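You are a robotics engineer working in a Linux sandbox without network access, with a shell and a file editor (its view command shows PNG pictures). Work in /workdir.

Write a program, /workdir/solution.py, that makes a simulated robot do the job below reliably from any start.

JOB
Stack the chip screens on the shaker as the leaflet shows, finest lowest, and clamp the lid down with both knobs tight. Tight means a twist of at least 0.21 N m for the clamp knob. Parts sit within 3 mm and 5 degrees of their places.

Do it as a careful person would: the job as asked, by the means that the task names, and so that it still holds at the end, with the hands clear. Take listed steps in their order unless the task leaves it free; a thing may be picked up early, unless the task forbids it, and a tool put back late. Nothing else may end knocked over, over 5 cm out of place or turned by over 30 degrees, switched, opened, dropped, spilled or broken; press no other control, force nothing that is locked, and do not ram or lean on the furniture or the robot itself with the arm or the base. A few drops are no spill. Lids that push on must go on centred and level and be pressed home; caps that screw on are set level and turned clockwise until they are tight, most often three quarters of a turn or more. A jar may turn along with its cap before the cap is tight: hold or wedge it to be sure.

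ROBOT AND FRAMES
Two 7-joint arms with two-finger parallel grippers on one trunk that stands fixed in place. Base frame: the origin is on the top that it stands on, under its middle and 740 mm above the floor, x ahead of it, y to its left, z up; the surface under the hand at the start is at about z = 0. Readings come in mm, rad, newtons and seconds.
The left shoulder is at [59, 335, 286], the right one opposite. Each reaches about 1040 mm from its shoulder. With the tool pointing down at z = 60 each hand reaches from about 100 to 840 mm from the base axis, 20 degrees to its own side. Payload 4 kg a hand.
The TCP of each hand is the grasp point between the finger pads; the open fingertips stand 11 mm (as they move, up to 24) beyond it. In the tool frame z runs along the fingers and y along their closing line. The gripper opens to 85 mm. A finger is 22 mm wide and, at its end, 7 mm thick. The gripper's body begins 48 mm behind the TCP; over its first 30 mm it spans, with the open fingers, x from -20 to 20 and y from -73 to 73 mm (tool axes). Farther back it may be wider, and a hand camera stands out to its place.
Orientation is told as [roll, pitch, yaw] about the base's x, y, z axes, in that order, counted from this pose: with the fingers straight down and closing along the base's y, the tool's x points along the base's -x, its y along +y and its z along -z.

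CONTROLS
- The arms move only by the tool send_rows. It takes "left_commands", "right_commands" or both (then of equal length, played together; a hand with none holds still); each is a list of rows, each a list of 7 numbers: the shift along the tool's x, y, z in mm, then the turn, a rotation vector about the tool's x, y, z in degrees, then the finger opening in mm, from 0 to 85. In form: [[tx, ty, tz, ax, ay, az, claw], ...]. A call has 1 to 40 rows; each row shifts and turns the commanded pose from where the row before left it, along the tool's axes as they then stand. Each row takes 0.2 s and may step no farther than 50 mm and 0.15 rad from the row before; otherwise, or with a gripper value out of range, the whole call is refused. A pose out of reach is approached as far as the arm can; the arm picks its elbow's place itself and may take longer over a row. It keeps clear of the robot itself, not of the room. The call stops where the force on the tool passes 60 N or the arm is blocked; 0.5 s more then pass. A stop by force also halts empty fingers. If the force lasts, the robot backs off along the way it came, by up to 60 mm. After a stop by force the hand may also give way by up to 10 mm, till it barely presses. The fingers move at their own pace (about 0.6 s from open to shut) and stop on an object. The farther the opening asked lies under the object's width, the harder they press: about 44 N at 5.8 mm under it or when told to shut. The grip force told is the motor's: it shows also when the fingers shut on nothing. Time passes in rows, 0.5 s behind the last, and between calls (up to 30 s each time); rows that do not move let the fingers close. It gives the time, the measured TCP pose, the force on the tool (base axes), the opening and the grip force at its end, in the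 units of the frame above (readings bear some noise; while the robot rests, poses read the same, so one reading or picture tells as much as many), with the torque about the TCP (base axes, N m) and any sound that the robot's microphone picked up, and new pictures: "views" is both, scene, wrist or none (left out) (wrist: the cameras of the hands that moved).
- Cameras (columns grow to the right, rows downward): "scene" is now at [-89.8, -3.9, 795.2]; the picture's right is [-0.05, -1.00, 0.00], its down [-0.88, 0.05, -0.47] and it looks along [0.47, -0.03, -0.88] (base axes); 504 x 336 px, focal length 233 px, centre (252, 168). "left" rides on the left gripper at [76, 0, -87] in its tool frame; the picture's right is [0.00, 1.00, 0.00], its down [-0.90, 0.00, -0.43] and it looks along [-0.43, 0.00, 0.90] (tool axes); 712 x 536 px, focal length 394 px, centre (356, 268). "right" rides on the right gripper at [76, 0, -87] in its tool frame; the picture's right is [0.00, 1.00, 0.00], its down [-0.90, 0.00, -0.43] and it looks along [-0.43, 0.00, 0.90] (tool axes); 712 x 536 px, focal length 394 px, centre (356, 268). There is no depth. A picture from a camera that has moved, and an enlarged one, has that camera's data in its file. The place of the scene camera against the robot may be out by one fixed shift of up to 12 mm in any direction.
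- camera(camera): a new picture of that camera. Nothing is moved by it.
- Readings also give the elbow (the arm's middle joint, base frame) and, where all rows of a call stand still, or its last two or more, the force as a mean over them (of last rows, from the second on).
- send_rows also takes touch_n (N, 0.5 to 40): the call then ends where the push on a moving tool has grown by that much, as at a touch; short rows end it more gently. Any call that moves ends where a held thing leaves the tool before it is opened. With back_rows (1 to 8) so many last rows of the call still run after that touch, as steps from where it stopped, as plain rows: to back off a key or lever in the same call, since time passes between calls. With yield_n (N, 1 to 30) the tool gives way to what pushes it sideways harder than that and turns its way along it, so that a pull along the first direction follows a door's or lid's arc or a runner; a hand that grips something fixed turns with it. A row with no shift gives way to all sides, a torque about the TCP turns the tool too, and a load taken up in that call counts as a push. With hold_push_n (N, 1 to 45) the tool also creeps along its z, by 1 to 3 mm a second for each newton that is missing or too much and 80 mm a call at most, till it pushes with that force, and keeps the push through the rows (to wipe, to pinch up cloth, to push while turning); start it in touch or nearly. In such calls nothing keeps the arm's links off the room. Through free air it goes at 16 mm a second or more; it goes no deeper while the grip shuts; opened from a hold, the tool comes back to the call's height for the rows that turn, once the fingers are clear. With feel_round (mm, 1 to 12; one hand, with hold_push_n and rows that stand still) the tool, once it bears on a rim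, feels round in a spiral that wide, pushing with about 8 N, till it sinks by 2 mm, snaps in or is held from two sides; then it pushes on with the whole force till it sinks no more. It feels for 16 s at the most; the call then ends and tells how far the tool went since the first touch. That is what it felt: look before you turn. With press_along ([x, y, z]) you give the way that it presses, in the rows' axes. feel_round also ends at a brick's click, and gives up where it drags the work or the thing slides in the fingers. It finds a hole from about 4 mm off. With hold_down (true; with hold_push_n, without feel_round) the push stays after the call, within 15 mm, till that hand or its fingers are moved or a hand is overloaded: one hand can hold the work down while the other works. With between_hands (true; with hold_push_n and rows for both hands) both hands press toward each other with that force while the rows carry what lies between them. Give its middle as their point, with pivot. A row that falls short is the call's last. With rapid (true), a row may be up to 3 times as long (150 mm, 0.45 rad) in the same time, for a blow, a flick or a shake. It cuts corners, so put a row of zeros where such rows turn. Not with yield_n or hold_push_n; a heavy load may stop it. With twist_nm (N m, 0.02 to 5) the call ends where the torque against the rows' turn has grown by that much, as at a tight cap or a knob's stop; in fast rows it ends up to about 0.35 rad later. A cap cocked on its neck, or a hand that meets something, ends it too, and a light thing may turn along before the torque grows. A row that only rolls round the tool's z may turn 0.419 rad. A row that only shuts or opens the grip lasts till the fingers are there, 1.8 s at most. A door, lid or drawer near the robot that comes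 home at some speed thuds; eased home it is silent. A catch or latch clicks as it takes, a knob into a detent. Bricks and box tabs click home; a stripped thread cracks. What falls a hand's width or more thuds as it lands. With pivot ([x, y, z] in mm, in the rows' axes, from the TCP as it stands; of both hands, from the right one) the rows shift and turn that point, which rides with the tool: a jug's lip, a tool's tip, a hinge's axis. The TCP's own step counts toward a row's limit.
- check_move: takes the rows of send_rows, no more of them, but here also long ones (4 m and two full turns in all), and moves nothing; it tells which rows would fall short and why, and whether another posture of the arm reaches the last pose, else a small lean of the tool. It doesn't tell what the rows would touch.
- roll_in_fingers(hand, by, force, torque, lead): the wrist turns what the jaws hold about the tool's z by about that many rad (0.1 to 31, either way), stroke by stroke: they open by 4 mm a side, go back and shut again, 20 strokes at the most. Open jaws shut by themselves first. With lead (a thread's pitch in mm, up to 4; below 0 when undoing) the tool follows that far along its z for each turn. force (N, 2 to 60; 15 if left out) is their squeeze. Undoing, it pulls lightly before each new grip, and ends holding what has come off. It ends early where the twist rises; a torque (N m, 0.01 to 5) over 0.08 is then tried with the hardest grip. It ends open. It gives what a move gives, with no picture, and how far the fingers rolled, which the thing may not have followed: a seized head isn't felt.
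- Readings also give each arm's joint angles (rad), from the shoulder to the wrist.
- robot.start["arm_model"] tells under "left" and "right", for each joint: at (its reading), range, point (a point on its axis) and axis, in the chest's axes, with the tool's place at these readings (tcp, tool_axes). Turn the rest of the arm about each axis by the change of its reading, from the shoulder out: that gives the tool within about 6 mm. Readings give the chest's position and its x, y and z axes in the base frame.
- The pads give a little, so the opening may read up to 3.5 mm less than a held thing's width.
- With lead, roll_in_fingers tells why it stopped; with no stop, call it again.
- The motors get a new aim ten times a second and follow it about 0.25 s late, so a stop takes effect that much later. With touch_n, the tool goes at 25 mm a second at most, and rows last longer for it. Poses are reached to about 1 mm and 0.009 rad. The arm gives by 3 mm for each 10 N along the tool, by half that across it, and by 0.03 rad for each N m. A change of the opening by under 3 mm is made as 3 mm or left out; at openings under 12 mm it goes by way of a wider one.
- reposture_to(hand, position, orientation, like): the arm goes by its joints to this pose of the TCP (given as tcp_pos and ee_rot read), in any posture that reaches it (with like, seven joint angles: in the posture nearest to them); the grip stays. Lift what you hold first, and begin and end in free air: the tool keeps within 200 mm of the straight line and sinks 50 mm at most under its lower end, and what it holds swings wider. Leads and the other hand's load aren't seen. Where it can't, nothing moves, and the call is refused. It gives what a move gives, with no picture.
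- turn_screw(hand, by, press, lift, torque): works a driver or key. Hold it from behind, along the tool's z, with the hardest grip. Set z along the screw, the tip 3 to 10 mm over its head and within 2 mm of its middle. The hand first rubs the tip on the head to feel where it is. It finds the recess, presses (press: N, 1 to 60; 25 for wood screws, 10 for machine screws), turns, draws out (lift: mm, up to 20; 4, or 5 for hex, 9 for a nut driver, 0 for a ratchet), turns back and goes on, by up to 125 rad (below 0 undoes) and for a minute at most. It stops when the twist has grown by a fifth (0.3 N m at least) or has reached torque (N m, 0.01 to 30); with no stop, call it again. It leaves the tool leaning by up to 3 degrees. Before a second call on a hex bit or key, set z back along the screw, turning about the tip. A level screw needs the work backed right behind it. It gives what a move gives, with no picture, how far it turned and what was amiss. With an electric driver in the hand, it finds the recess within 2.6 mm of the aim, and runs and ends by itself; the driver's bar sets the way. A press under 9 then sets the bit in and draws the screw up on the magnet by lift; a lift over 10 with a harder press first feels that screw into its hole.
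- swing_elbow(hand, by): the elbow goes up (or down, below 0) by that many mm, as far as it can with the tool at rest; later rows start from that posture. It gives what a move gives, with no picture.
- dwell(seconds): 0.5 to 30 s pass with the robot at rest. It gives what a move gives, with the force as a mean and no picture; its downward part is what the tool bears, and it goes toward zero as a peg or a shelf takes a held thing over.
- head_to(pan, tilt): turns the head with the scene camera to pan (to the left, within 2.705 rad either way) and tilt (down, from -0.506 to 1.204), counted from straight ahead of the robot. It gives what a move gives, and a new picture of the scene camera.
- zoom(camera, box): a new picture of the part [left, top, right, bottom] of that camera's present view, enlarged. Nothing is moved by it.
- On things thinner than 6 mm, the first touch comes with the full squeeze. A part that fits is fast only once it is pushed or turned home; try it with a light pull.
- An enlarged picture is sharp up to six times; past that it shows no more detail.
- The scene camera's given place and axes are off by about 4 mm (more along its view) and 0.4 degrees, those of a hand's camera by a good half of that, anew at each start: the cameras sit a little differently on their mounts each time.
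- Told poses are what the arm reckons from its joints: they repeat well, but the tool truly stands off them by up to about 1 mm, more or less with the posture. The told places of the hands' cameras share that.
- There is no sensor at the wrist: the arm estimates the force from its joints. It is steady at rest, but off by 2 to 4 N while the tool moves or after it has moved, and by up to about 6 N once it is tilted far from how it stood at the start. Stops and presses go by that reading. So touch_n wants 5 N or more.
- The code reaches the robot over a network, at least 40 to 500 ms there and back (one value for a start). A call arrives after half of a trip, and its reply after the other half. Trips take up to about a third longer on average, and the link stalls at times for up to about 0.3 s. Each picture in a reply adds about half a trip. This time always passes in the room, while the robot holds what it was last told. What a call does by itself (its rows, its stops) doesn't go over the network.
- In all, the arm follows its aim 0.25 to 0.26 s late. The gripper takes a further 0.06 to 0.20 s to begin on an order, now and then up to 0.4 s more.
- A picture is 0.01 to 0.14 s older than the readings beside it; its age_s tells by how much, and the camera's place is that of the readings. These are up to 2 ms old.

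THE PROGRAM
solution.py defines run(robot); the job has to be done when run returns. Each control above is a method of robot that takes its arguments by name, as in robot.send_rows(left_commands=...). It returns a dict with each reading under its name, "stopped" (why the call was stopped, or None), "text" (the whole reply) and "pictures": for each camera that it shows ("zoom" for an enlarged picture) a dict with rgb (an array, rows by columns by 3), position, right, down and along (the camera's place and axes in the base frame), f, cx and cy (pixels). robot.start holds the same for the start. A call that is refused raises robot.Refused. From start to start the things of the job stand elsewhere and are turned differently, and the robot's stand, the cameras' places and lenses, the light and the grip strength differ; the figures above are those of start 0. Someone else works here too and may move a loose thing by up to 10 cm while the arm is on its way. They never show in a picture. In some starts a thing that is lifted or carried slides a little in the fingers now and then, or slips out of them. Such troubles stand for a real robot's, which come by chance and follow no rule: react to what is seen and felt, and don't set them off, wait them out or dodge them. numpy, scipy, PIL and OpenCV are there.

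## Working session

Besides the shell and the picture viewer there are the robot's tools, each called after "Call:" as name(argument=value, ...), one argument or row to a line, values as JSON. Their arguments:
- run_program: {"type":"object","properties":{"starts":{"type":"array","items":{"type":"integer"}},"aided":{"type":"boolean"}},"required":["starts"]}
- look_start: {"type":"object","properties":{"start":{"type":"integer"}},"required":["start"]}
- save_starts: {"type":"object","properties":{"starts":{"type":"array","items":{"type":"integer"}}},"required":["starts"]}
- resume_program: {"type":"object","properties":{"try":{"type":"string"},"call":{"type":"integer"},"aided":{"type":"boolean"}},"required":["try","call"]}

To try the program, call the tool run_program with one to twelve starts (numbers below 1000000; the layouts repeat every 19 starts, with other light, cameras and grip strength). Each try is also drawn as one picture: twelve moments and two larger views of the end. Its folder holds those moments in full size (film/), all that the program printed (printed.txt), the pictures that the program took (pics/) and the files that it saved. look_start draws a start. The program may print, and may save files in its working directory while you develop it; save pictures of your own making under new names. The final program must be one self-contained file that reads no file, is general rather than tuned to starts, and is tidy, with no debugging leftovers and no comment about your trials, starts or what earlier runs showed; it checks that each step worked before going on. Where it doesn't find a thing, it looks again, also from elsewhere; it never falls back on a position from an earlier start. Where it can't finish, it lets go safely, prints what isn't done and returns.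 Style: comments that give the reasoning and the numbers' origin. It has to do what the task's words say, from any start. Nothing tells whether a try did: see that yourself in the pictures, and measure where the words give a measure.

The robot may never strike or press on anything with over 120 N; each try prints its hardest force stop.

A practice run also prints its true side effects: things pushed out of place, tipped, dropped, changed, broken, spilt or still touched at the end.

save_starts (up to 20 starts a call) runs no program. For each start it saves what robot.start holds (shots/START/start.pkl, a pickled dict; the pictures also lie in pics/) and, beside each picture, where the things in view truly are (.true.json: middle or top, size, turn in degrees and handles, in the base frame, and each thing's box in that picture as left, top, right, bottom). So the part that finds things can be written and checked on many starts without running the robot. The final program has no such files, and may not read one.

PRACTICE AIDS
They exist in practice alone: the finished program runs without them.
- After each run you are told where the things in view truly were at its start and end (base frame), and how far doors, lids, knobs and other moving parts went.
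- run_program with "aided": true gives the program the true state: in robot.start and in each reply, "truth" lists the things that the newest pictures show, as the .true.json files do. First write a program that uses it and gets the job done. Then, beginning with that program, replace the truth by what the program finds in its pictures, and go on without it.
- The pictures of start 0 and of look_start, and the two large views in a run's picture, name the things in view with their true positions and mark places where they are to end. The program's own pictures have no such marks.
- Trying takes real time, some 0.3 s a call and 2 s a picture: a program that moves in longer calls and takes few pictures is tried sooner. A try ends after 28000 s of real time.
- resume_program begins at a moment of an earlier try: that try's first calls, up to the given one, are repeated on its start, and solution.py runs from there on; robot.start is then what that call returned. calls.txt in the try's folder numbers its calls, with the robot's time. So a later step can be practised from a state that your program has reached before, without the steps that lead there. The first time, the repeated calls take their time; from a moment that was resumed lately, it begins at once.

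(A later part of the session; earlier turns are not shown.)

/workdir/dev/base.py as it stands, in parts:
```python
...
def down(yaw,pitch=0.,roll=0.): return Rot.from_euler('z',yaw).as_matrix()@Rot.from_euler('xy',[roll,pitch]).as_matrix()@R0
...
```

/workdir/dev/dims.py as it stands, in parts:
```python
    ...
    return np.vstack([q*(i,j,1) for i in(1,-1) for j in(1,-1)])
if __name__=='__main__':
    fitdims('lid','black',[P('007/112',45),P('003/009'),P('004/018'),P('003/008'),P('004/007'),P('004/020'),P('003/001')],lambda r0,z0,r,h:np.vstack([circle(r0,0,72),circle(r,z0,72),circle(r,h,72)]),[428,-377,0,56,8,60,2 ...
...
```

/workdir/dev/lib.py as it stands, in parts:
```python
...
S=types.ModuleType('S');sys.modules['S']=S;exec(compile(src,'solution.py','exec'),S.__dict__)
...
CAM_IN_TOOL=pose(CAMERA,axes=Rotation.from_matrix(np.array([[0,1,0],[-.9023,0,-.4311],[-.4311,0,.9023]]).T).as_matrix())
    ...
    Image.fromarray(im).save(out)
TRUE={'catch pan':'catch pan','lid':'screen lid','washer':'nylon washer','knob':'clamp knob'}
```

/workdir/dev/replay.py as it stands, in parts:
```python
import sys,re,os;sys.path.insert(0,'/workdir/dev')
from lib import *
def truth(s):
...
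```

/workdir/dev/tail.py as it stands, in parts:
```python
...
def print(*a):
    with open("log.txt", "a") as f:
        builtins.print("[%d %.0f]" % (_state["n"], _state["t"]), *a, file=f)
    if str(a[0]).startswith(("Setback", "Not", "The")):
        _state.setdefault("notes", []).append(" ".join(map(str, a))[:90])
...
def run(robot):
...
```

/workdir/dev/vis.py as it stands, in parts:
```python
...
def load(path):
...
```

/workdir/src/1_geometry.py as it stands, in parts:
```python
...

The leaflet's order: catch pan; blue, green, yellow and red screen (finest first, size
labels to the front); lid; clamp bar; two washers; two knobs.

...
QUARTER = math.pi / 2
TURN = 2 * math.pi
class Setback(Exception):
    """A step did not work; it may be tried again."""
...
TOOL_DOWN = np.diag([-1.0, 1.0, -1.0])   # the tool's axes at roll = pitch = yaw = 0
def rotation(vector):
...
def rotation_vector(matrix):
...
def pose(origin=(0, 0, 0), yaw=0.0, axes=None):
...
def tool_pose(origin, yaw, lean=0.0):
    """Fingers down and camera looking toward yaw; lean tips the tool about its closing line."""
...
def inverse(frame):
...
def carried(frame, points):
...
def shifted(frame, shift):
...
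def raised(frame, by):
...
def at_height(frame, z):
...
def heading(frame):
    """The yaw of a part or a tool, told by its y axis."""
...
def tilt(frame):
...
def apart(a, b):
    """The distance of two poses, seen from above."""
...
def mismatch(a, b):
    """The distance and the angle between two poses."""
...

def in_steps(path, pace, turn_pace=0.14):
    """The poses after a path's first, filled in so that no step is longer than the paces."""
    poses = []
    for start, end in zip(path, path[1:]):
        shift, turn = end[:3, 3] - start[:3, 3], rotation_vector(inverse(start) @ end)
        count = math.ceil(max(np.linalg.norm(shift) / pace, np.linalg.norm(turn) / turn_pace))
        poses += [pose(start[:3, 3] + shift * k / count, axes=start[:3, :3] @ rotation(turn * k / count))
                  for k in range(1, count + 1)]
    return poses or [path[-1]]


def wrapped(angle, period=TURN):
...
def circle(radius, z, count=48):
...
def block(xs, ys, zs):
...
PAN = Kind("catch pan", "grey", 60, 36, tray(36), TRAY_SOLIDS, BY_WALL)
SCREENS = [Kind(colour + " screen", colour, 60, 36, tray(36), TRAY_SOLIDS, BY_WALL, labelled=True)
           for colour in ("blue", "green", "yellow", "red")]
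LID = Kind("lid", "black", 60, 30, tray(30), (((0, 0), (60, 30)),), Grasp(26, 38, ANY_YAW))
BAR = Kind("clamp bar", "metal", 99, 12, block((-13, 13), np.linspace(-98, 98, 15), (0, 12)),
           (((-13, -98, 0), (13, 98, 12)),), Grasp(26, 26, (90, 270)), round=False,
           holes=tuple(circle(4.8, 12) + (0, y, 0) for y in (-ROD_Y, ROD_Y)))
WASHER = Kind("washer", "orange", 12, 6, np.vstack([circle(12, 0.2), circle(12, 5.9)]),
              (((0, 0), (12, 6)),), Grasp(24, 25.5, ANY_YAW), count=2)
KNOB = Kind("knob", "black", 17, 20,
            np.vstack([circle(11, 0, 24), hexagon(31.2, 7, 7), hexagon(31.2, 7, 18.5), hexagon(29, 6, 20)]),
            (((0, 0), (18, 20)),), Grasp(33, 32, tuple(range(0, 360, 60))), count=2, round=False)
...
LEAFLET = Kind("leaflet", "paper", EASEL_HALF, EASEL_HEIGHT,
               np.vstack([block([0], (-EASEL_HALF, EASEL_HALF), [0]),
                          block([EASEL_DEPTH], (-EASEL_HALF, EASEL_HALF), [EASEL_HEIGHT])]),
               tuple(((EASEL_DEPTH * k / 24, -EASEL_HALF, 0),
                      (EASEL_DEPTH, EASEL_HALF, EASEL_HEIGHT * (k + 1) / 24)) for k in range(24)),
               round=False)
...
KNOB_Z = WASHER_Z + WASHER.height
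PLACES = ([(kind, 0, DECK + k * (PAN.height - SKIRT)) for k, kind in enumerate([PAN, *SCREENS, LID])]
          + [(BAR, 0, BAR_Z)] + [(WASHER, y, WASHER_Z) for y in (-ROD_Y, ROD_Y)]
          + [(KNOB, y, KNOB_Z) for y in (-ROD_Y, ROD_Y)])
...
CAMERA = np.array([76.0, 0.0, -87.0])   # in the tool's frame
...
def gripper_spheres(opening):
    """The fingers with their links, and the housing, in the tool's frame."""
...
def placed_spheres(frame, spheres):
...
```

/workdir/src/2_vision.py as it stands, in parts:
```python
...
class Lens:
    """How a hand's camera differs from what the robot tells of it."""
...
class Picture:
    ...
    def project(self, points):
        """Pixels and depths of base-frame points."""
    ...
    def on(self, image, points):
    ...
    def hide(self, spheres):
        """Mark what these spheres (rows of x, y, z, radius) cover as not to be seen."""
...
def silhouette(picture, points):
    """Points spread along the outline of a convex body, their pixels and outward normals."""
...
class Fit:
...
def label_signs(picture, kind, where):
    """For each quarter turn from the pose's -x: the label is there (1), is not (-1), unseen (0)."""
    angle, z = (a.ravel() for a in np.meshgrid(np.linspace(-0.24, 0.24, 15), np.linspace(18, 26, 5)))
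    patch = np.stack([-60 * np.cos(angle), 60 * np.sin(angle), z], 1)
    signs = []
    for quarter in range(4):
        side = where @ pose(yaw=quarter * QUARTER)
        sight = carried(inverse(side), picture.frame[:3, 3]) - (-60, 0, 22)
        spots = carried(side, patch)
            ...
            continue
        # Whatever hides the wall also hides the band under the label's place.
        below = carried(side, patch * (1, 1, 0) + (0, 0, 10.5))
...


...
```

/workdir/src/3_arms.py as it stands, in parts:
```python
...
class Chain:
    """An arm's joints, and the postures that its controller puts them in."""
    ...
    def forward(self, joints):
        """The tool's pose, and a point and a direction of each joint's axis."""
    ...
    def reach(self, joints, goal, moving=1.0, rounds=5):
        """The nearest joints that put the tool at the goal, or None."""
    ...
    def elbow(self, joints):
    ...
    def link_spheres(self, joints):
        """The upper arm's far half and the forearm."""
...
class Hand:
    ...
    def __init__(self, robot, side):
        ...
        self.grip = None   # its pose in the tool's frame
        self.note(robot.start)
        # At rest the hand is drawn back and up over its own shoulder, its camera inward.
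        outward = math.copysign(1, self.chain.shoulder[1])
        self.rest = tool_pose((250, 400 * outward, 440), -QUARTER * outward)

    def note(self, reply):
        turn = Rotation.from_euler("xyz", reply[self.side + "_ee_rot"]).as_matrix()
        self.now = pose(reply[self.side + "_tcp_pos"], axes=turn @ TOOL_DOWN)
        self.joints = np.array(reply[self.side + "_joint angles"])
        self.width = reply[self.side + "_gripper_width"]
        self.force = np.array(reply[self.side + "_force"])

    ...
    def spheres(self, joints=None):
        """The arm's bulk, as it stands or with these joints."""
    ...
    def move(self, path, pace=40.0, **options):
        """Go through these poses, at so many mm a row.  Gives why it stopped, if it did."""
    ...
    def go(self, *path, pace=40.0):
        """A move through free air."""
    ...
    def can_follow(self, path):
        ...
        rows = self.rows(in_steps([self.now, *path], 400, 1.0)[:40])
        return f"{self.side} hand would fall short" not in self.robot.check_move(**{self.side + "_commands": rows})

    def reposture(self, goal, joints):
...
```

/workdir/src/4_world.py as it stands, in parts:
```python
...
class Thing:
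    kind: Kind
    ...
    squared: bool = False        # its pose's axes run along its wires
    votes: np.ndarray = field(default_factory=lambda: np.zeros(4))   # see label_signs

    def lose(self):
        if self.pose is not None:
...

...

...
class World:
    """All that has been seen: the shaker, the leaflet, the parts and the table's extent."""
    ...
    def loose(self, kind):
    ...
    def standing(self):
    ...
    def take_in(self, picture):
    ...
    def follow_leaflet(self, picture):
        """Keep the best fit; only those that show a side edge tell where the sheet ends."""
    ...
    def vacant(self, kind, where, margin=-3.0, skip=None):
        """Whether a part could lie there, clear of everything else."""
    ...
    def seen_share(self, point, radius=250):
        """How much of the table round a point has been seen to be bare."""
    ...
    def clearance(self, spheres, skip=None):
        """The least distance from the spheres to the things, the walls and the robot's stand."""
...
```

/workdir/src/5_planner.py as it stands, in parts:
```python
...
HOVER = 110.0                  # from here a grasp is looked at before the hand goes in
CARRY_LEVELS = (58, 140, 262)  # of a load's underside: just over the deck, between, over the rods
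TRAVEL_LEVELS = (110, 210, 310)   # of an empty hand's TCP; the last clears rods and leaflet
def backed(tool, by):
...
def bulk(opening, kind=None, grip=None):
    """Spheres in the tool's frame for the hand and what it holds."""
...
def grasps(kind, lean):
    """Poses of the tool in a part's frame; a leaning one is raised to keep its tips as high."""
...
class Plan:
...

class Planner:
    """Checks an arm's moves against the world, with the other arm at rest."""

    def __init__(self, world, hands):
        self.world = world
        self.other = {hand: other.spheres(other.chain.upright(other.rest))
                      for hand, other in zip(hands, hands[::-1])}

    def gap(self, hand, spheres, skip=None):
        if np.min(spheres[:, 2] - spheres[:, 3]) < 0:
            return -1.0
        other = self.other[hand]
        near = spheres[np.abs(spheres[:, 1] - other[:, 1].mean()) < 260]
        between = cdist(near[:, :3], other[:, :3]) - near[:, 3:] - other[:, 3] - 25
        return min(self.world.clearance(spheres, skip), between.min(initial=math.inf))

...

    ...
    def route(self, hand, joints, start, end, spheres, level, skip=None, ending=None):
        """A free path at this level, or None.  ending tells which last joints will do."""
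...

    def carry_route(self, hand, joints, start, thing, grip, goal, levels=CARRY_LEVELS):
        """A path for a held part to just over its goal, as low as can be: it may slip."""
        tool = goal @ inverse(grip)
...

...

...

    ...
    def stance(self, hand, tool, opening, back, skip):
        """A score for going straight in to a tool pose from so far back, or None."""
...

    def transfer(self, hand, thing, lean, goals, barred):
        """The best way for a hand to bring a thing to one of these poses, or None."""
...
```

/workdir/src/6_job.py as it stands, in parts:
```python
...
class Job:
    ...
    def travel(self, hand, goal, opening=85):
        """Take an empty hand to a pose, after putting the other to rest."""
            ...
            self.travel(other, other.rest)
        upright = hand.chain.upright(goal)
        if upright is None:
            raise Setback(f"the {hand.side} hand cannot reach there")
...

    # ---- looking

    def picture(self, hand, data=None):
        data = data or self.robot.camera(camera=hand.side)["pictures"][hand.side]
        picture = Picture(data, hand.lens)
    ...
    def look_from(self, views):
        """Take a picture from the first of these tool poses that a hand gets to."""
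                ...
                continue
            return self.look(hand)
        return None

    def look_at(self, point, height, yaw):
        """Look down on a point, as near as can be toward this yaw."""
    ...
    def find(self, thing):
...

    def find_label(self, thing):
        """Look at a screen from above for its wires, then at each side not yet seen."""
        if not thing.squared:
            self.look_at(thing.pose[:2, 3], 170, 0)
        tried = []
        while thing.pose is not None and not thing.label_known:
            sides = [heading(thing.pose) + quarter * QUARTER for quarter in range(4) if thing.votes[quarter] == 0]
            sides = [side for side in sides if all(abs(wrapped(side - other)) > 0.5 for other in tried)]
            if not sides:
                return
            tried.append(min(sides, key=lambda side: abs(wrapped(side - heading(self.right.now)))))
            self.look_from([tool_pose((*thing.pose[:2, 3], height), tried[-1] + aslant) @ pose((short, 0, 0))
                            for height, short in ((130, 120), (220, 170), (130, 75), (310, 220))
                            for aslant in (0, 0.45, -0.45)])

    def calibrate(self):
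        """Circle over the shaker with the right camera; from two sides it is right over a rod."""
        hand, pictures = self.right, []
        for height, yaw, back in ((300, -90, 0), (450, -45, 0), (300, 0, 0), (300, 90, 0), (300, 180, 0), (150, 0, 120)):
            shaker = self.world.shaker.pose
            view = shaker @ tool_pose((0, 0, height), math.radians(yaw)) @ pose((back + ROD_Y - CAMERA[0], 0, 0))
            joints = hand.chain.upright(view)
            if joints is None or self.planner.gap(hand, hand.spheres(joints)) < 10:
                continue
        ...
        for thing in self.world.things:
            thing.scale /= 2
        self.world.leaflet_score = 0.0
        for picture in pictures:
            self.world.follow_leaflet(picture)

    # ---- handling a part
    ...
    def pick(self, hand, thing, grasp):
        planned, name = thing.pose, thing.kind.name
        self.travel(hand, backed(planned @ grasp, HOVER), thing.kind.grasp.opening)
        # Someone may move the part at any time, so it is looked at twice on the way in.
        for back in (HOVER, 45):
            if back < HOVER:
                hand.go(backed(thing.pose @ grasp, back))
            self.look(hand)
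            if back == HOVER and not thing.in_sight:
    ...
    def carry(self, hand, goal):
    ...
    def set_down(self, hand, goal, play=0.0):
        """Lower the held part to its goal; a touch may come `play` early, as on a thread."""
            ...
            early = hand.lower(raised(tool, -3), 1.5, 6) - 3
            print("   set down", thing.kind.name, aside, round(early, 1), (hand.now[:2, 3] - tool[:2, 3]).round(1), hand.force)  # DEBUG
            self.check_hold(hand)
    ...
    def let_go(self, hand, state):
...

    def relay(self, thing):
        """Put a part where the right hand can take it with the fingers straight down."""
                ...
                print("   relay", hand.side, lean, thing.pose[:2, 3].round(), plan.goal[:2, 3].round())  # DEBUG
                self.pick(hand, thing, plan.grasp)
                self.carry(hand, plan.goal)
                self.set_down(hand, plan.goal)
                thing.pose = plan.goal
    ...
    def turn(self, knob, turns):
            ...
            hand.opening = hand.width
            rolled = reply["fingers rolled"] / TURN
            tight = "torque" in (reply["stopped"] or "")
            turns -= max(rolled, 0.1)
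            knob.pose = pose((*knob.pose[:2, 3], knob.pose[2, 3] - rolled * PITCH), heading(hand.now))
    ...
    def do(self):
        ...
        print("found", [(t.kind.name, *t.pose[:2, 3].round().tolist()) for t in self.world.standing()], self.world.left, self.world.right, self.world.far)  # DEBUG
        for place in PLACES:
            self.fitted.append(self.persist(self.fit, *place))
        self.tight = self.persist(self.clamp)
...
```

```bash
cd /workdir && cat > dev/fake.py <<'E'
"""Offline stand-in: kinematics by Chain, sight by truth.  python3 dev/fake.py [-v] seeds..."""
import sys;sys.path.insert(0,'/workdir/dev')
from replay import *
import io,contextlib,traceback,random
SH=[(415,-35),(415,-185),(415,-85),(415,15),(415,15),(415,15),(415,-285),(415,-185),(365,-335),(365,65),(415,-85),(415,-85),(415,-85),(415,-185),(415,65),(365,-85),(415,-285),(415,-385),(415,-85)]
NAME={'catch pan':PAN,'screen lid':LID,'nylon washer':WASHER,'clamp knob':KNOB,'clamp bar':BAR,**{k.name:k for k in SCREENS}}
def free(W,kind,p,skip,m=4):
    sx,sy=W.shaker.pose[:2,3]
    return 40<p[0,3]<sx+328-kind.radius and sy-600+kind.radius*.6<p[1,3] and W.vacant(kind,p,m,skip)
def layout(seed):
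    s=seed%19;rng=np.random.default_rng(seed);W=World();sx,sy=SH[s]
    W.shaker.pose=pose((sx,sy,0));W.leaflet.pose=pose((sx+124,sy-200,0));W.far,W.left,W.right=sx+328,sy+975,-2000
    for t in truth(s):
        if t['name'] in NAME:
            th=next((x for x in W.things if x.kind is NAME[t['name']] and x.pose is None),None)
            if th: th.pose=pose((*t['centre'][:2],0),math.radians(t['yaw']+(90 if th.kind.labelled else 0)))
    for th in W.things:
        while th.pose is None:
            p=pose((rng.uniform(80,560),sy+rng.uniform(-400,400),0),rng.uniform(-3,3))
            if free(W,th.kind,p,th,20): th.pose=p
    if seed>=19:
        for th in W.things:
            if th.kind.labelled or th.kind is KNOB: th.pose=pose(th.pose[:3,3],rng.uniform(-3.14,3.14))
        for k in rng.choice(len(W.things),3 if seed<1000 else 11,replace=False): nudge(W,W.things[k],rng)
    return W,rng
def nudge(W,th,rng):
    for _ in range(50):
        a,d=rng.uniform(0,TURN),rng.uniform(30,100)
        p=shifted(th.pose,(d*math.cos(a),d*math.sin(a),0))@pose(yaw=rng.uniform(-.5,.5))
        if free(W,th.kind,p,th,10): th.pose=p;return
class Refused(Exception): pass
class Fake:
    Refused=Refused
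    def __init__(s,seed):
        s.W,s.rng=layout(seed);s.start=pickle.load(open(f'/workdir/shots/{seed%19}/start.pkl','rb'));s.start['pictures']={}
        s.ch={k:Chain(s.start,k) for k in('left','right')};s.q={k:np.array(s.start[k+'_joint angles']) for k in s.ch}
        s.w={k:85. for k in s.ch};s.held={k:None for k in s.ch};s.t=0;s.n=0;s.warn=[];s.turns={};s.picks=0;s.repos=0;s.shots=0;s.least=99
        s.slip=float(os.environ.get('SLIP',0));s.nudge=float(os.environ.get('NUDGE',0))
    def tool(s,k): return s.ch[k].forward(s.q[k])[0]
    def reply(s,stopped=None,**x):
        r={'stopped':stopped,'t':s.t,'text':'',**x};s.n+=1
        for k in s.ch:
            T=s.tool(k);r.update({k+'_tcp_pos':T[:3,3].tolist(),k+'_ee_rot':Rotation.from_matrix(T[:3,:3]@TOOL_DOWN).as_euler('xyz').tolist(),k+'_joint angles':s.q[k].tolist(),k+'_gripper_width':s.w[k],k+'_force':[0,0,0],k+'_torque':[0,0,0]})
        return r
    def arm(s,k,q=None):
        q=s.q[k] if q is None else q;T=s.ch[k].forward(q)[0]
        return np.vstack([s.ch[k].link_spheres(q),placed_spheres(T,bulk(s.w[k]))])
    def check(s,k):
        sp=s.arm(k);T=s.tool(k);o=s.arm('left' if k=='right' else 'right')
        near=min(s.W.standing()[2:],key=lambda t:math.dist(t.pose[:3,3],T[:3,3]))
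        g=s.W.clearance(sp,near if math.dist(near.pose[:3,3],T[:3,3])<95 and not s.held[k] else None);s.least=min(s.least,g)
        if g<0: s.warn.append(f'hit {k} {g:.0f} at {T[:3,3].round()} n{s.n}')
        g=(cdist(sp[:,:3],o[:,:3])-sp[:,3:]-o[:,3]).min()
        if g<0: s.warn.append(f'arms {g:.0f} at {T[:3,3].round()} n{s.n}')
        if s.held[k]:
            th,G=s.held[k];th.pose=T@G
    def ik(s,k,q,T):
        for _ in range(3):
            n=s.ch[k].reach(q,T,rounds=8)
            if n is None: return None
            tool,points,axes=s.ch[k].forward(n);miss=np.append((T[:3,3]-tool[:3,3])/300,rotation_vector(T@inverse(tool)))
            n=n+np.linalg.pinv(np.vstack([np.cross(axes,tool[:3,3]-points).T/300,axes.T]))@miss
            lim=s.ch[k].limits+(-.05,.05);lim[3,0]=.05
            return n if np.all((n>lim[:,0])&(n<lim[:,1])) else None
    def send_rows(s,left_commands=None,right_commands=None,touch_n=None,**o):
        k,rows=('left',left_commands) if left_commands else('right',right_commands);T=s.tool(k);s.t+=.9
        assert len(rows)<=40
        for r in rows:
            assert np.linalg.norm(r[:3])<=50 and np.linalg.norm(np.radians(r[3:6]))<=.15,r
            T=T@pose(r[:3],axes=rotation(np.radians(r[3:6])));s.t+=.2
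            q=s.ik(k,s.q[k],T)
            if q is None: s.warn.append(f'short {k} {T[:3,3].round()} {s.q[k].round(1)} n{s.n}');break
            if s.held[k] and touch_n:
                th,G=s.held[k];P=T@G;sx,sy=s.W.shaker.pose[:2,3]
                floor=min([z for kk,y,z in PLACES if kk is th.kind and math.dist(P[:2,3],(sx,sy+y))<3],default=0)+(6.5 if th.kind is KNOB and P[2,3]>100 else 0)
                if P[2,3]<floor: 
                    s.q[k]=s.ik(k,s.q[k],raised(T,floor-P[2,3]));s.check(k);return s.reply('force grew by as much as was asked')
            s.q[k]=q;s.grip(k,r[6]);s.check(k)
            if s.held[k] and not touch_n and s.rng.random()<s.slip:
                th=s.held[k][0];p=pose((*th.pose[:2,3],0),heading(th.pose))
                if th.pose[2,3]>20 and free(s.W,th.kind,p,th):
                    th.pose,th.state,s.held[k],s.w[k]=p,'loose',None,0.;print('FAKE slip',th.kind.name);return s.reply('the thing has left the tool')
        return s.reply()
    def grip(s,k,w):
        T=s.tool(k)
        if s.held[k]:
            th=s.held[k][0]
            if w>th.kind.grasp.width:
                th.state='loose';s.held[k]=None;s.w[k]=w
                if th.pose[2,3]<20:
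                    if th.pose[2,3]>2 or not free(s.W,th.kind,th.pose,th,0): s.warn.append(f'bad release {th.kind.name} {th.pose[:3,3].round()}')
                    th.pose=pose((*th.pose[:2,3],0),heading(th.pose))
            return
        if w==0 and s.w[k]>0:
            for th in s.W.things:
                if th.state!='held' and any(mismatch(th.pose@g,T)[0]<4 for lean in(0,.15,.3,.45,.6) for g in grasps(th.kind,lean) if math.dist(th.pose[:3,3],T[:3,3])<100):
                    s.held[k]=(th,inverse(T)@th.pose);th.state='held';s.w[k]=th.kind.grasp.width;s.picks+=1;return
        s.w[k]=w
    def check_move(s,left_commands=None,right_commands=None):
        k,rows=('left',left_commands) if left_commands else('right',right_commands);T=s.tool(k);q=s.q[k]
        for r in rows:
            N=T@pose(r[:3],axes=rotation(np.radians(r[3:6])))
            for P in in_steps([T,N],45):
                q=s.ik(k,q,P)
                if q is None: print('FAKE check short');return{k+' hand would fall short':1}
            T=N
        return {}
    def reposture_to(s,hand,position,orientation,like):
        a=s.q[hand];b=s.ik(hand,np.array(like),pose(position,axes=Rotation.from_euler('xyz',orientation).as_matrix()@TOOL_DOWN));s.repos+=1
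        for u in np.linspace(0,1,25): s.q[hand]=a+u*(b-a);s.check(hand)
        s.t+=2+np.abs(b-a).max()*1.2;return s.reply()
    def roll_in_fingers(s,hand,by,force,torque,lead):
        T=s.tool(hand);th=min((t for t in s.W.things if t.kind is KNOB),key=lambda t:apart(t.pose,T));assert apart(th.pose,T)<3
        s.held[hand]=None;th.state='loose';s.w[hand]=41.;left=(th.pose[2,3]-KNOB_Z+1.2)/1.25;d=min(by/TURN,max(left,0))
        th.pose=raised(th.pose,-d*1.25)@pose(yaw=-d*TURN);s.q[hand]=s.ik(hand,s.q[hand],raised(T,-d*1.25));s.t+=8+d*25;s.turns[th]=left<=by/TURN
        return s.reply('the twist at the wrist rose to the torque asked for' if s.turns[th] else None,**{'fingers rolled':d*TURN})
    def dwell(s,seconds): s.t+=seconds;return s.reply()
class FP(Picture):
    def __init__(s,T):
        s.frame=T@CAM_IN_TOOL;s.focal=394.;s.centre=np.array([355.5,267.5]);s.clear=np.ones((536,712),np.float32);s.tint=None
def install(F):
    W=F.W
    def picture(job,hand,data=None):
        p=FP(hand.now);other=job.left if hand is job.right else job.right;F.t+=.4;F.shots+=1
        p.hide(np.vstack([placed_spheres(hand.now,gripper_spheres(hand.width)+(0,0,0,2)),other.spheres()]))
        sx,sy=W.shaker.pose[:2,3];m=np.zeros((536,712),np.float32)
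        g=np.mgrid[0:536,0:712];ray=np.dstack([(g[1]-355.5)/394,(g[0]-267.5)/394,np.ones((536,712))])@p.frame[:3,:3].T
        at=p.frame[:2,3]+ray[...,:2]*(p.frame[2,3]/np.maximum(-ray[...,2:],1e-3))
        m[(at[...,0]>-100)&(at[...,0]<sx+328)&(at[...,1]>sy-600)&(at[...,1]<sy+975)]=1
        p.ids=np.full(m.shape,-1,np.int32)
        bodies=[(t,carried(t.pose,t.kind.outline if t.kind is not LEAFLET else block((0,193),(-210,210),[0]).tolist()+block([193],(-210,210),[265]).tolist())) for t in(W.leaflet,W.shaker,*W.things)]
        bodies+=[(None,circle(52,z)+(x,y,0)) for x,y,z in[(0,0,0)]]+[(None,np.vstack([circle(50,0),circle(50,min(340,p.frame[2,3]-60))])+(60,y,0)) for y in(-330,330)]
        for i,(t,pts) in sorted(enumerate(bodies),key=lambda b:-np.linalg.norm(b[1][1].mean(0)-p.frame[:3,3])):
            px,dep=p.project(pts)
            if (dep>5).all() or (t is W.leaflet and (dep>5).mean()>.6):
                hull=cv2.convexHull(px.clip(-4e3,4e3).astype(np.int32));cv2.fillConvexPoly(m,hull,0);cv2.fillConvexPoly(p.ids,hull,i)
        p.classes={'table':m};p.bodies=[b[0] for b in bodies];return p
    def share(p,t):
        spots,px,n=silhouette(p,carried(t.pose,t.kind.outline));mine=(p.ids==p.bodies.index(t)).astype(np.float32)
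        if (p.project(spots)[1]<=5).any(): return 0,0,1
        return p.at(p.clear,px[None])[0].mean(),p.at(p.clear*mine,(px-2*n)[None])[0].mean(),394/np.median(p.project(spots)[1])
    def mkfit(p,t,where=None):
        v,u,sc=share(p,t);return Fit(t.pose.copy() if where is None else where,u/max(v,1e-6),v,1.,.1,sc)
    def sym(t,near):
        if t.kind.round: return pose(t.pose[:3,3],heading(near))
        if t.kind in(KNOB,BAR): return pose(t.pose[:3,3],heading(near)+wrapped(heading(t.pose)-heading(near),TURN/6 if t.kind is KNOB else math.pi))
        return t.pose.copy()
    def alike(kind): return [t for t in(W.leaflet,W.shaker,*W.things) if t.kind is kind]
    def detect(p,kind,floor=0.):
        fits=[mkfit(p,t,sym(t,pose())) for t in alike(kind) if abs(t.pose[2,3]-floor)<3 and apart(t.pose,p.frame)<2.3*p.frame[2,3]]
        return [f for f in fits if believable(p,kind,f)]
    def believable(p,kind,f): return f.support>.65 and f.in_view>(.25 if kind is LEAFLET else .8 if kind.count>1 else .55) and f.scale*kind.radius>7
    def fit_lying(p,kind,start,reach=8):
        t=min(alike(kind),key=lambda t:math.dist(t.pose[:3,3],start[:3,3]))
        return mkfit(p,t,sym(t,start)) if math.dist(t.pose[:3,3],start[:3,3])<10 else Fit(start,0,1,0,9,1)
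    def fit_outline(p,kind,start,freedom,about=None,reach=10):
        t=min(alike(kind),key=lambda t:math.dist(t.pose[:3,3],start[:3,3]))
        if math.dist(t.pose[:3,3],start[:3,3])>15: return Fit(start,0,1,0,9,1)
        return Fit(sym(t,start) if tilt(t.pose)<.01 else t.pose@pose(yaw=heading(sym(t,start))-heading(t.pose)),1,.9,1,.1,2)
    def mesh_turn(p,where):
        t=min(W.things,key=lambda t:math.dist(t.pose[:3,3],where[:3,3]))
        return wrapped(heading(t.pose)-heading(where),QUARTER) if t.state=='held' or share(p,t)[2]>1 and apart(t.pose,p.frame)<p.frame[2,3] else None
    real_signs=S.label_signs
    def label_signs(p,kind,where):
        t=alike(kind)[0];mine=(p.ids==p.bodies.index(t)).astype(np.float32);img=mine.copy()
        a,z=(x.ravel() for x in np.meshgrid(np.linspace(-.3,.3,60),np.linspace(15,29,30)))
        if carried(inverse(t.pose),p.frame[:3,3])[0]<-60:
            for u,v in p.project(carried(t.pose,np.stack([-60*np.cos(a),60*np.sin(a),z],1)))[0].round().astype(int):
                if 0<=u<712 and 0<=v<536: img[v,u]=0
        p.classes[kind.colour]=img;return real_signs(p,kind,where)
    saved={k:getattr(S,k) for k in'detect believable fit_lying fit_outline mesh_turn label_signs calibrate'.split()}
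    S.__dict__.update(detect=detect,believable=believable,fit_lying=fit_lying,fit_outline=fit_outline,mesh_turn=mesh_turn,label_signs=label_signs,calibrate=lambda ps,sh:(Lens(),W.shaker.pose.copy(),.2))
    S.Job.picture=picture;FP.use=lambda s,l:None
    return saved
def attempt(seed,verbose):
    F=Fake(seed);saved=install(F);log=[];t0=time.process_time()
    def pr(*a):
        line='[%d %.0f] '%(F.n,F.t)+' '.join(map(str,a));log.append(line)
        if verbose and not line.split('] ')[1].startswith(('   grip','   mesh','   inspect','   set down','   rolled')): print(line[:200])
    S.print=pr
    try: S.run(F)
    except Exception: pr('CRASH',traceback.format_exc()[-900:]);print(log[-1])
    S.__dict__.update(saved);sx,sy=F.W.shaker.pose[:2,3]
    done=sum(any(t.kind is k and math.dist(t.pose[:3,3],(sx,sy+y,z))<3 and (not k.labelled or abs(heading(t.pose))<.08) for t in F.W.things) for k,y,z in PLACES)
    notes=[l.split('] ',1)[1][:60] for l in log if 'Setback' in l or 'Not ' in l or 'no way' in l]
    ok=done==11 and sum(F.turns.values())==2
    print(seed,'OK' if ok else f'FAIL {done}','t%d cpu%d picks%d rep%d pics%d gap%.0f'%(F.t,time.process_time()-t0,F.picks,F.repos,F.shots,F.least),len(notes),list(dict.fromkeys(notes))[:3] or '',F.warn[:2] or '',flush=True)
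    return F
if __name__=='__main__':
    for a in sys.argv[1:]:
        if a!='-v': attempt(int(a),'-v' in sys.argv)
E
export OMP_NUM_THREADS=1 OPENBLAS_NUM_THREADS=1; (python3 dev/fake.py 0 2 4 6 > /tmp/a.txt 2>&1 &  python3 dev/fake.py 1 3 5 7 > /tmp/b.txt 2>&1; wait); cat /tmp/a.txt /tmp/b.txt | cut -c1-300
```

```text
0 FAIL 0 t245 cpu10 picks0 rep3 pics35 gap26 1 ['Not finished: the green screen is nowhere to be seen'] 
2 FAIL 0 t243 cpu17 picks0 rep8 pics35 gap34 1 ['Not finished: the clamp bar is nowhere to be seen'] 
4 FAIL 0 t241 cpu12 picks0 rep6 pics35 gap29 1 ['Not finished: the clamp bar is nowhere to be seen'] 
6 FAIL 0 t242 cpu14 picks0 rep6 pics36 gap28 1 ['Not finished: the clamp bar is nowhere to be seen'] 
1 OK t1108 cpu48 picks15 rep7 pics113 gap2 0  
3 FAIL 0 t41 cpu14 picks0 rep0 pics8 gap90 11 ['Setback: no hand can take the catch pan', 'Not finished: too many setbacks'] 
5 FAIL 4 t252 cpu131 picks5 rep1 pics42 gap8 11 ['Setback: no hand can take the red screen', 'Not finished: too many setbacks'] 
7 FAIL 9 t422 cpu42 picks11 rep3 pics70 gap2 11 ['Setback: no way for the left hand', 'Not finished: too many setbacks'] 
```

```bash
cd /workdir && cat > /tmp/t.py <<'E'
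import sys;sys.path.insert(0,'/workdir/dev')
from fake import *
F=Fake(0);install(F);job=S.Job(F)
p=job.picture(job.right)
im=np.dstack([(p.ids*37)%255,(p.ids*91)%255,p.clear*255]).astype(np.uint8);Image.fromarray(im).resize((356,268)).save('/tmp/x.png')
for t in F.W.things: print(t.kind.name,t.pose[:3,3],len(S.detect(p,t.kind)),job.world.vacant(t.kind,t.pose))
E
python3 /tmp/t.py
```

```text
catch pan [498. 393.   0.] 1 True
blue screen [ 190. -473.    0.] 0 False
green screen [183. 166.   0.] 0 True
yellow screen [ 386. -442.    0.] 0 True
red screen [340. 415.   0.] 0 True
lid [ 345. -255.    0.] 1 True
clamp bar [219.  16.   0.] 0 True
washer [345. 144.   0.] 2 True
washer [527. 166.   0.] 2 True
knob [ 215. -127.    0.] 0 True
knob [ 121. -169.    0.] 0 True
```

```bash
cd /workdir && cat >> /tmp/t.py <<'E'
for t in F.W.things:
    f=S.fit_lying(p,t.kind,t.pose);print(t.kind.name,round(f.support,2),round(f.in_view,2),round(f.scale,2),p.project(t.pose[:3,3])[0])
E
python3 /tmp/t.py | tail -11
```

```text
catch pan 1.0 1.0 0.72 [630.08 231.92]
blue screen 0.0 0.0 0.97 [-80.03 -33.99]
green screen 0.98 0.23 0.97 [508.42 -41.65]
yellow screen 1.0 0.5 0.79 [ 15.81 151.5 ]
red screen 1.01 0.55 0.83 [685.53 113.59]
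lid 1.0 1.0 0.83 [152.48 117.93]
clamp bar 1.0 0.46 0.9 [369.34  -1.88]
washer 1.0 1.0 0.8 [469.38 117.88]
washer 1.0 1.0 0.69 [468.84 250.71]
knob 0.89 0.35 0.92 [241.29  -6.22]
knob 0.0 0.0 1.02 [ 188.14 -117.82]
```

```bash
cd /workdir && cat > /tmp/t.py <<'E'
import sys;sys.path.insert(0,'/workdir/dev')
from fake import *
F=Fake(0);install(F);job=S.Job(F)
t=F.W.things[2]
for yaw in(-QUARTER,QUARTER):
    p=job.look_at((330,166),380,yaw);f=S.fit_lying(p,t.kind,t.pose);print(job.right.now[:3,3],t.kind.name,round(f.support,2),round(f.in_view,2),round(f.scale,2),p.project(t.pose[:3,3])[0],S.detect(p,t.kind),job.world.things[2].pose)
im=np.dstack([(p.ids*37)%255,(p.ids*91)%255,p.clear*255]).astype(np.uint8);Image.fromarray(im).resize((356,268)).save('/tmp/x.png')
E
python3 /tmp/t.py | tail -21
```

```text
[330. 204. 380.] green screen 1.0 1.0 0.88 [232.41 185.05] [Fit(pose=array([[  1.,   0.,   0., 183.],
       [  0.,   1.,   0., 166.],
       [  0.,   0.,   1.,   0.],
       [  0.,   0.,   0.,   1.]]), support=np.float32(1.0), in_view=np.float32(1.0), on_table=1.0, error=0.1, scale=np.float64(0.8764193757912702))] [[  1.   0.   0. 183.]
 [  0.   1.   0. 166.]
 [  0.   0.   1.   0.]
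 [  0.   0.   0.   1.]]
[330. 128. 380.] green screen 0.97 1.0 0.88 [478.59 185.05] [Fit(pose=array([[  1.,   0.,   0., 183.],
       [  0.,   1.,   0., 166.],
       [  0.,   0.,   1.,   0.],
       [  0.,   0.,   0.,   1.]]), support=np.float32(0.9715113), in_view=np.float32(1.0), on_table=1.0, error=0.1, scale=np.float64(0.8764321575773816))] [[  1.   0.   0. 183.]
 [  0.   1.   0. 166.]
 [  0.   0.   1.   0.]
 [  0.   0.   0.   1.]]
```

```bash
cd /workdir && cat > /tmp/t.py <<'E'
import sys;sys.path.insert(0,'/workdir/dev')
from fake import *
old=S.Job.look
def look(job,hand,data=None):
    p=old(job,hand,data);print(hand.side,hand.now[:3,3].round(),round(heading(hand.now),1),''.join('x' if t.pose is not None else '.' for t in job.world.things),job.world.left,job.world.right,job.world.far);return p
S.Job.look=look
attempt(0,False)
E
python3 /tmp/t.py | head -14
```

```text
left [430. 516. 371.] 0.0 x...x...x.. 520.0 -520.0 560.0
right [376.  -0. 442.] 0.0 x...xx.xx.. 848.0 -520.0 742.0
right [414. -29. 300.] -1.6 x..xxxxxxxx 848.0 -616.0 742.0
right [411. -31. 450.] -0.8 xx.xxxxxxxx 848.0 -634.0 742.0
right [409. -35. 300.] 0.0 xx.xxxxxxxx 848.0 -634.0 742.0
right [415. -41. 300.] 1.6 xx.xxxxxxxx 848.0 -634.0 742.0
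right [421. -35. 300.] 3.1 xx.xxxxxxxx 848.0 -634.0 742.0
right [289. -35. 150.] 0.0 xx.xxxxxxxx 848.0 -634.0 742.0
right [ 330. -466.  380.] -1.6 xx.xxxxxxxx 848.0 -634.0 742.0
right [ 330. -206.  380.] -1.6 xx.xxxxxxxx 848.0 -634.0 742.0
left [330. 454. 380.] -1.6 xx.xxxxxxxx 848.0 -634.0 742.0
right [330.  54. 380.] -1.6 xx.xxxxxxxx 848.0 -634.0 742.0
left [303. 743. 380.] -0.8 xx.xxxxxxxx 848.0 -634.0 742.0
right [ 330. -302.  380.] 1.6 xx.xxxxxxxx 848.0 -634.0 742.0
```

```bash
cd /workdir && python3 - <<'E'
import sys;sys.path.insert(0,'dev')
from replay import *
print([t for t in truth(0) if 'bar' in t['name']])
E
sed -i "s/(90 if th.kind.labelled else 0)/(90 if th.kind.labelled or th.kind is BAR else 0)/" dev/fake.py
cat > dev/many.sh <<'E'
#!/bin/bash
# many.sh seeds...: run the stand-in on two processors
export OMP_NUM_THREADS=1 OPENBLAS_NUM_THREADS=1 OPENCV_FOR_THREADS_NUM=1
printf '%s\n' "$@" | xargs -P2 -n1 python3 /workdir/dev/fake.py 2>&1 | sort -n -s -k1,1 | cut -c1-260
E
chmod +x dev/many.sh; dev/many.sh 0 2 4 6
```

```text
[{'name': 'clamp bar', 'centre': [219.0, 16.0, 6.0], 'size': [196.0, 26.0, 12.0], 'yaw': -155.0, 'tilt': 0, 'foot_top_z': [0.0, 12.0], 'box': [356, 0, 413, 92]}]
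0 FAIL 0 t40 cpu14 picks0 rep0 pics8 gap90 11 ['Setback: no hand can take the catch pan', 'Not finished: too many setbacks'] 
2 FAIL 4 t313 cpu28 picks5 rep2 pics43 gap8 11 ['Setback: no way for the right hand', 'Not finished: too many setbacks'] ['short right [377. 286. 230.] [ 1.1  1.2 -0.2  0.2  0.2  1.8 -1.5] n85', 'short right [377. 286. 230.] [ 1.1  1.2 -0.2  0.2  0.2  1.8 -1.5
4 FAIL 1 t136 cpu21 picks2 rep2 pics22 gap8 11 ['Setback: no way for the left hand', 'Not finished: too many setbacks'] 
6 FAIL 6 t336 cpu53 picks6 rep4 pics53 gap8 11 ['Setback: no way for the left hand', 'Not finished: too many setbacks'] 
```

```bash
cd /workdir && python3 - <<'E'
import re
def sub(f,a,b,n=1):
    s=open(f).read();assert s.count(a)>=1,(f,a);open(f,'w').write(s.replace(a,b) if n==0 else s.replace(a,b,n))
def between(f,a,b,new):
    s=open(f).read();i=s.index(a);j=s.index(b,i) if b else len(s);open(f,'w').write(s[:i]+new+s[j:])
open('/workdir/dev/ed.py','w').write('''
def sub(f,a,b):
    f='/workdir/src/'+f;s=open(f).read();assert s.count(a)==1,(f,s.count(a),a);open(f,'w').write(s.replace(a,b))
def between(f,a,b,new):
    f='/workdir/src/'+f;s=open(f).read();assert s.count(a)==1,(f,s.count(a),a);i=s.index(a);j=s.index(b,i+1) if b else len(s);open(f,'w').write(s[:i]+new+s[j:])
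''')
E
cp -r src /tmp/src_015; python3 - <<'E'
import sys;sys.path.insert(0,'/workdir/dev')
from ed import *
between('2_vision.py','def label_signs(','        # Whatever hides the wall',
'''def shows_label(side, camera, focal):
    """Whether a label on a pose's -x would show from there: not edge on, and 6 pixels high."""
    sight = carried(inverse(side), camera) - (-60, 0, 22)
    return 15 * focal * -sight[0] / (sight @ sight) >= 6 and -sight[0] > 0.25 * np.linalg.norm(sight)


def label_signs(picture, kind, where):
    """For each quarter turn from the pose's -x: the label is there (1), is not (-1), unseen (0)."""
    angle, z = (a.ravel() for a in np.meshgrid(np.linspace(-0.24, 0.24, 15), np.linspace(18, 26, 5)))
    patch = np.stack([-60 * np.cos(angle), 60 * np.sin(angle), z], 1)
    signs = []
    for quarter in range(4):
        side = where @ pose(yaw=quarter * QUARTER)
        spots = carried(side, patch)
        if (not shows_label(side, picture.frame[:3, 3], picture.focal)
                or picture.on(picture.clear, spots).mean() < 0.8):
            signs.append(0)
            continue
''')
sub('3_arms.py','''        self.note(robot.start)
        # At rest the hand is drawn back and up over its own shoulder, its camera inward.
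        outward = math.copysign(1, self.chain.shoulder[1])
        self.rest = tool_pose((250, 400 * outward, 440), -QUARTER * outward)
''','''        self.rest = None   # where it waits while the other one works
        self.note(robot.start)
''')
sub('4_world.py','''    votes: np.ndarray = field(default_factory=lambda: np.zeros(4))   # see label_signs
''','''    votes: np.ndarray = field(default_factory=lambda: np.zeros(4))   # see label_signs
    bad_spots: list = field(default_factory=list)   # poses not to put it down in again
''')
between('5_planner.py','class Planner:','    def gap(','''class Planner:
    """Checks an arm's moves against the world, with the other arm at rest."""

    def __init__(self, world, hands):
        self.world, self.hands, self.other = world, hands, {}
        self.choose_rests()

    def choose_rests(self):
        """A hand rests drawn back, high, and as far out as the table is known to go."""
        for hand, other, edge in zip(self.hands, self.hands[::-1], (self.world.left, self.world.right)):
            outward = math.copysign(1, edge)
            hand.rest = tool_pose((250, outward * min(abs(edge) - 130, 600), 440), -QUARTER * outward)
            self.other[other] = hand.spheres(hand.chain.upright(hand.rest))

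''')
between('5_planner.py','    def carry_route(','    def carry_route(self' if False else '        """A path for a held part','''    def empty_route(self, hand, joints, start, end, spheres, tidy=True):
        """A path for an empty hand, or None.  A tidy one leaves the elbow upright."""
        upright = hand.chain.upright(end)

        def ending(last):
            return not tidy or math.dist(hand.chain.elbow(last), hand.chain.elbow(upright)) < 90

        routes = (self.route(hand, joints, start, end, spheres, level, ending=ending) for level in TRAVEL_LEVELS)
        return next(filter(None, routes), None)

    def staging(self, hand, near):
        """A high pose toward this one, in which the tool is free to spin round."""
        shoulder = hand.chain.shoulder[:2]
        line = near[:2, 3] - shoulder
        x, y = shoulder + line * np.clip(np.linalg.norm(line), 300, 480) / np.linalg.norm(line)
        y = np.clip(y, self.world.right + 130, self.world.left - 130)
        stages = (tool_pose((max(x, 200), y, 370), heading(near) + turn) for turn in (0, 0.4, -0.4))
        return next(stage for stage in stages if hand.chain.upright(stage) is not None)

    def carry_route(self, hand, joints, start, thing, grip, goal, levels=CARRY_LEVELS):
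''')
between('5_planner.py','    def transfer(',None,'''    def takes(self, hand, thing, where, lean, back, known):
        """The grasps that a hand can go in to with the thing at this pose, and their scores."""
        scores = {}
        for index, grasp in enumerate(grasps(thing.kind, lean)):
            tool = where @ grasp
            key = (hand.side, back, *np.round(np.append(tool[:3, 3], tool[:3, :3] * 20)))
            if key not in known:
                known[key] = self.stance(hand, tool, thing.kind.grasp.opening, back, thing)
            if known[key] is not None:
                scores[index] = known[key]
        return scores

    def transfer(self, hand, thing, lean, goals, barred):
        """The best way for a hand to bring a thing to one of the goals (rank, pose), or None."""
        tools, known = grasps(thing.kind, lean), {}
        takes = {index: score for index, score in self.takes(hand, thing, thing.pose, lean, HOVER, known).items()
                 if not any(alike(thing.pose @ tools[index], other, 25, 0.3) for other in barred)}
        options = []
        for rank, goal in goals if takes else ():
            turn = abs(wrapped(heading(goal) - heading(thing.pose)))
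            options += [(takes[index] + score + rank - 2 * turn, tools[index], goal)
                        for index, score in self.takes(hand, thing, goal, lean, 40, known).items() if index in takes]
        options.sort(key=lambda option: -option[0])
        # Neighbours in the list are much alike, so a few are tried from all over its better half.
        options = options[:1] + options[1::max(1, len(options) // 14)][:7]
        for level, (_, grasp, goal) in itertools.product(CARRY_LEVELS, options):
            lifted = raised(thing.pose, CARRY_LEVELS[0]) @ grasp
            joints = hand.chain.upright(lifted)
            if joints is not None and self.carry_route(hand, joints, lifted, thing, inverse(grasp), goal, [level]):
                return Plan(hand, grasp, goal)
        return None

    def free_spots(self, thing, near):
        """Bare places within the right hand's reach: roomy, well in reach and near a pose first."""
        radius, spots = thing.kind.radius, []
        for x, y in itertools.product(range(130, 620, 20), range(-800, 480, 20)):
            reach, spot = math.dist((x, y), self.hands[1].chain.shoulder[:2]), pose((x, y, 0))
            if 290 < reach < 740 and self.world.seen_share(spot[:2, 3], radius + 10) > 0.95:
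                room = self.world.clearance(np.array([(x, y, 0, radius)]), thing)
                if room > 12:
                    spots.append((min(room, 50) - apart(spot, near) / 8 - max(abs(reach - 500) - 130, 0) / 3, spot))
        found = []
        for _, spot in sorted(spots, key=lambda spot: -spot[0]):
            if all(apart(spot, other) > 55 for other in found):
                found.append(spot)
        return found

    def stopovers(self, thing, places):
        """Poses on the table (rank, pose) from which the right hand can bring a thing to its place."""
        hand, known, goals = self.hands[1], {}, []
        useful = set().union(*(self.takes(hand, thing, place, 0, 40, known) for place in places))
        for order, spot in enumerate(self.free_spots(thing, thing.pose)):
            for turn in np.radians((0, 60, -60, 120, -120)):
                goal = pose(spot[:3, 3], heading(thing.pose) + turn)
                if not any(alike(goal, other, 50, 0.6) for other in thing.bad_spots):
                    scores = self.takes(hand, thing, goal, 0, HOVER, known)
                    best = sorted(scores[index] for index in useful & set(scores))[-3:]
                    if best and best[-1] > 2:
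                        goals.append((np.mean(best) + len(best) - 2 * order, goal))
            if len(goals) > 25:
                break
        return goals
''')
sub('1_geometry.py','''def in_steps(''','''def alike(a, b, distance, angle):
    return np.all(np.less(mismatch(a, b), (distance, angle)))


def in_steps(''')
between('6_job.py','        upright = hand.chain.upright(goal)\n        if upright is None','    # ---- looking','''        if hand.chain.upright(goal) is None:
            raise Setback(f"the {hand.side} hand cannot reach there")
        planner, spheres = self.planner, np.vstack([bulk(opening), gripper_spheres(hand.opening)])
        hand.opening = float(opening)
        path = planner.empty_route(hand, hand.joints, hand.now, goal, spheres)
        if path is None:
            # Straight moves would wind the arm up, so it goes by its joints, over everything.
            stage = planner.staging(hand, goal)
            joints = hand.chain.upright(stage)
            path = planner.empty_route(hand, joints, stage, goal, spheres, tidy=False)
            way_out = planner.empty_route(hand, hand.joints, hand.now, planner.staging(hand, hand.now), spheres, tidy=False)
            if path is None:
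                raise Setback(f"no way for the {hand.side} hand")
            hand.move(way_out[1:] if way_out else [at_height(hand.now, 370)])
            if hand.now[2, 3] < 320:
                raise Setback(f"the {hand.side} hand cannot rise")
            hand.reposture(stage, joints)
        hand.go(*path[1:])

''')
sub('6_job.py','''            return self.look(hand)
        return None
''','''            return self.look(hand)
        return None
''')
between('6_job.py','    def find_label(','    def calibrate(','''    def find_label(self, thing):
        """Look at a screen from above for its wires, then from aslant at the sides not yet seen."""
        for height, yaw in ((170, 0), (130, QUARTER), (220, -QUARTER)):
            if thing.pose is not None and not thing.squared:
                self.look_at(thing.pose[:2, 3], height, yaw)
        cameras = []
        while thing.pose is not None and thing.squared and not thing.label_known and len(cameras) < 6:
            unseen = [thing.pose @ pose(yaw=quarter * QUARTER) for quarter in np.flatnonzero(thing.votes == 0)]
            views = []
            for bearing, (back, height), aside in itertools.product(
                    np.arange(16) * TURN / 16, ((200, 210), (250, 300), (150, 210), (290, 400)), (0, 0.4, -0.4)):
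                camera = carried(thing.pose @ pose(yaw=bearing), (-back, 0, height))
                view = tool_pose(camera, heading(thing.pose) + bearing + aside) @ pose(-CAMERA)
                # With a lens a tenth shorter than the hand's, to be on the safe side.
                gain = sum(shows_label(side, camera, 350) for side in unseen)
                if gain and all(math.dist(camera, other) > 90 for other in cameras):
                    views.append((3 * gain - abs(aside) - mismatch(view, self.right.now)[1] / 2, view))
            picture = self.look_from([view for _, view in sorted(views, key=lambda view: -view[0])])
            if picture is None:
                return
            cameras.append(picture.frame[:3, 3])

''')
sub('6_job.py','''            thing.scale /= 2
        self.world.leaflet_score = 0.0
        for picture in pictures:
            self.world.follow_leaflet(picture)
''','''            thing.scale = 0.0
        self.world.leaflet_score = 0.0
        for picture in pictures:
            self.world.take_in(picture)
''')
between('6_job.py','    def relay(','        self.pick(hand, thing, plan.grasp)\n        self.carry(hand, plan.goal)\n        self.set_down(hand, plan.goal, 8.5','''    def relay(self, thing, places):
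        """Put a part where the right hand can take it with the fingers straight down."""
        thing.bad_spots.append(thing.pose)
        goals = self.planner.stopovers(thing, places)
        for lean, hand in itertools.product((0, 0.15, 0.3, 0.45, 0.6), (self.right, self.left)):
            plan = self.planner.transfer(hand, thing, lean, goals, self.barred)
            if plan:
                print("   relay", thing.kind.name, hand.side, lean, thing.pose[:2, 3].round(), plan.goal[:2, 3].round())  # DEBUG
                self.pick(hand, thing, plan.grasp)
                self.carry(hand, plan.goal)
                self.set_down(hand, plan.goal)
                thing.pose = plan.goal
                self.let_go(hand, "loose")
                self.look(hand)
                return
        raise Setback(f"no hand can take the {thing.kind.name}")

    def fit(self, kind, y, z):
        """Bring a part of this kind to its place.  Gives it, or None if it was only brought nearer."""
        hand, place = self.right, self.world.shaker.pose @ pose((0, y, z))
        thing = min(self.world.loose(kind), key=lambda thing: math.inf if thing.pose is None else apart(thing.pose, place))
        self.find(thing)
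        if kind.labelled:
            self.find_label(thing)
            if thing.pose is None:
                raise Setback(f"the {kind.name} is not where it was")
        yaws = (0,) if kind.labelled else (0, 180) if kind is BAR else range(0, 360, 30)
        places, plan = [place @ pose(yaw=math.radians(yaw)) for yaw in yaws], None
        if thing.label_known or not kind.labelled:
            plan = self.planner.transfer(hand, thing, 0, [(0, place) for place in places], self.barred)
        if plan is None:
            return self.relay(thing, places)
        print("fit", kind.name, thing.pose[:2, 3].round(1), round(math.degrees(heading(thing.pose))), thing.votes if kind.labelled else "", "tool yaw", round(math.degrees(heading(thing.pose @ plan.grasp))), round(math.degrees(heading(plan.goal @ plan.grasp))))  # DEBUG
''')
sub('6_job.py','''        self.travel(hand, backed(planned @ grasp, HOVER), thing.kind.grasp.opening)
''','''        try:
            self.travel(hand, backed(planned @ grasp, HOVER), thing.kind.grasp.opening)
        except Setback:
            self.barred.append(planned @ grasp)
            raise
''')
sub('6_job.py','''        for place in PLACES:
            self.fitted''','''        self.planner.choose_rests()
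        for place in PLACES:
            self.fitted''')
sub('6_job.py','''            tight = "torque" in (reply["stopped"] or "")
''','''            tight = any(word in (reply["stopped"] or "") for word in ("torque", "too hard"))
''')
E
time dev/many.sh $(seq 0 18)
```

```text
Still running in the background as job /tmp/bash_jobs.1000/b36d0c7dd85d (pid 3141).
```

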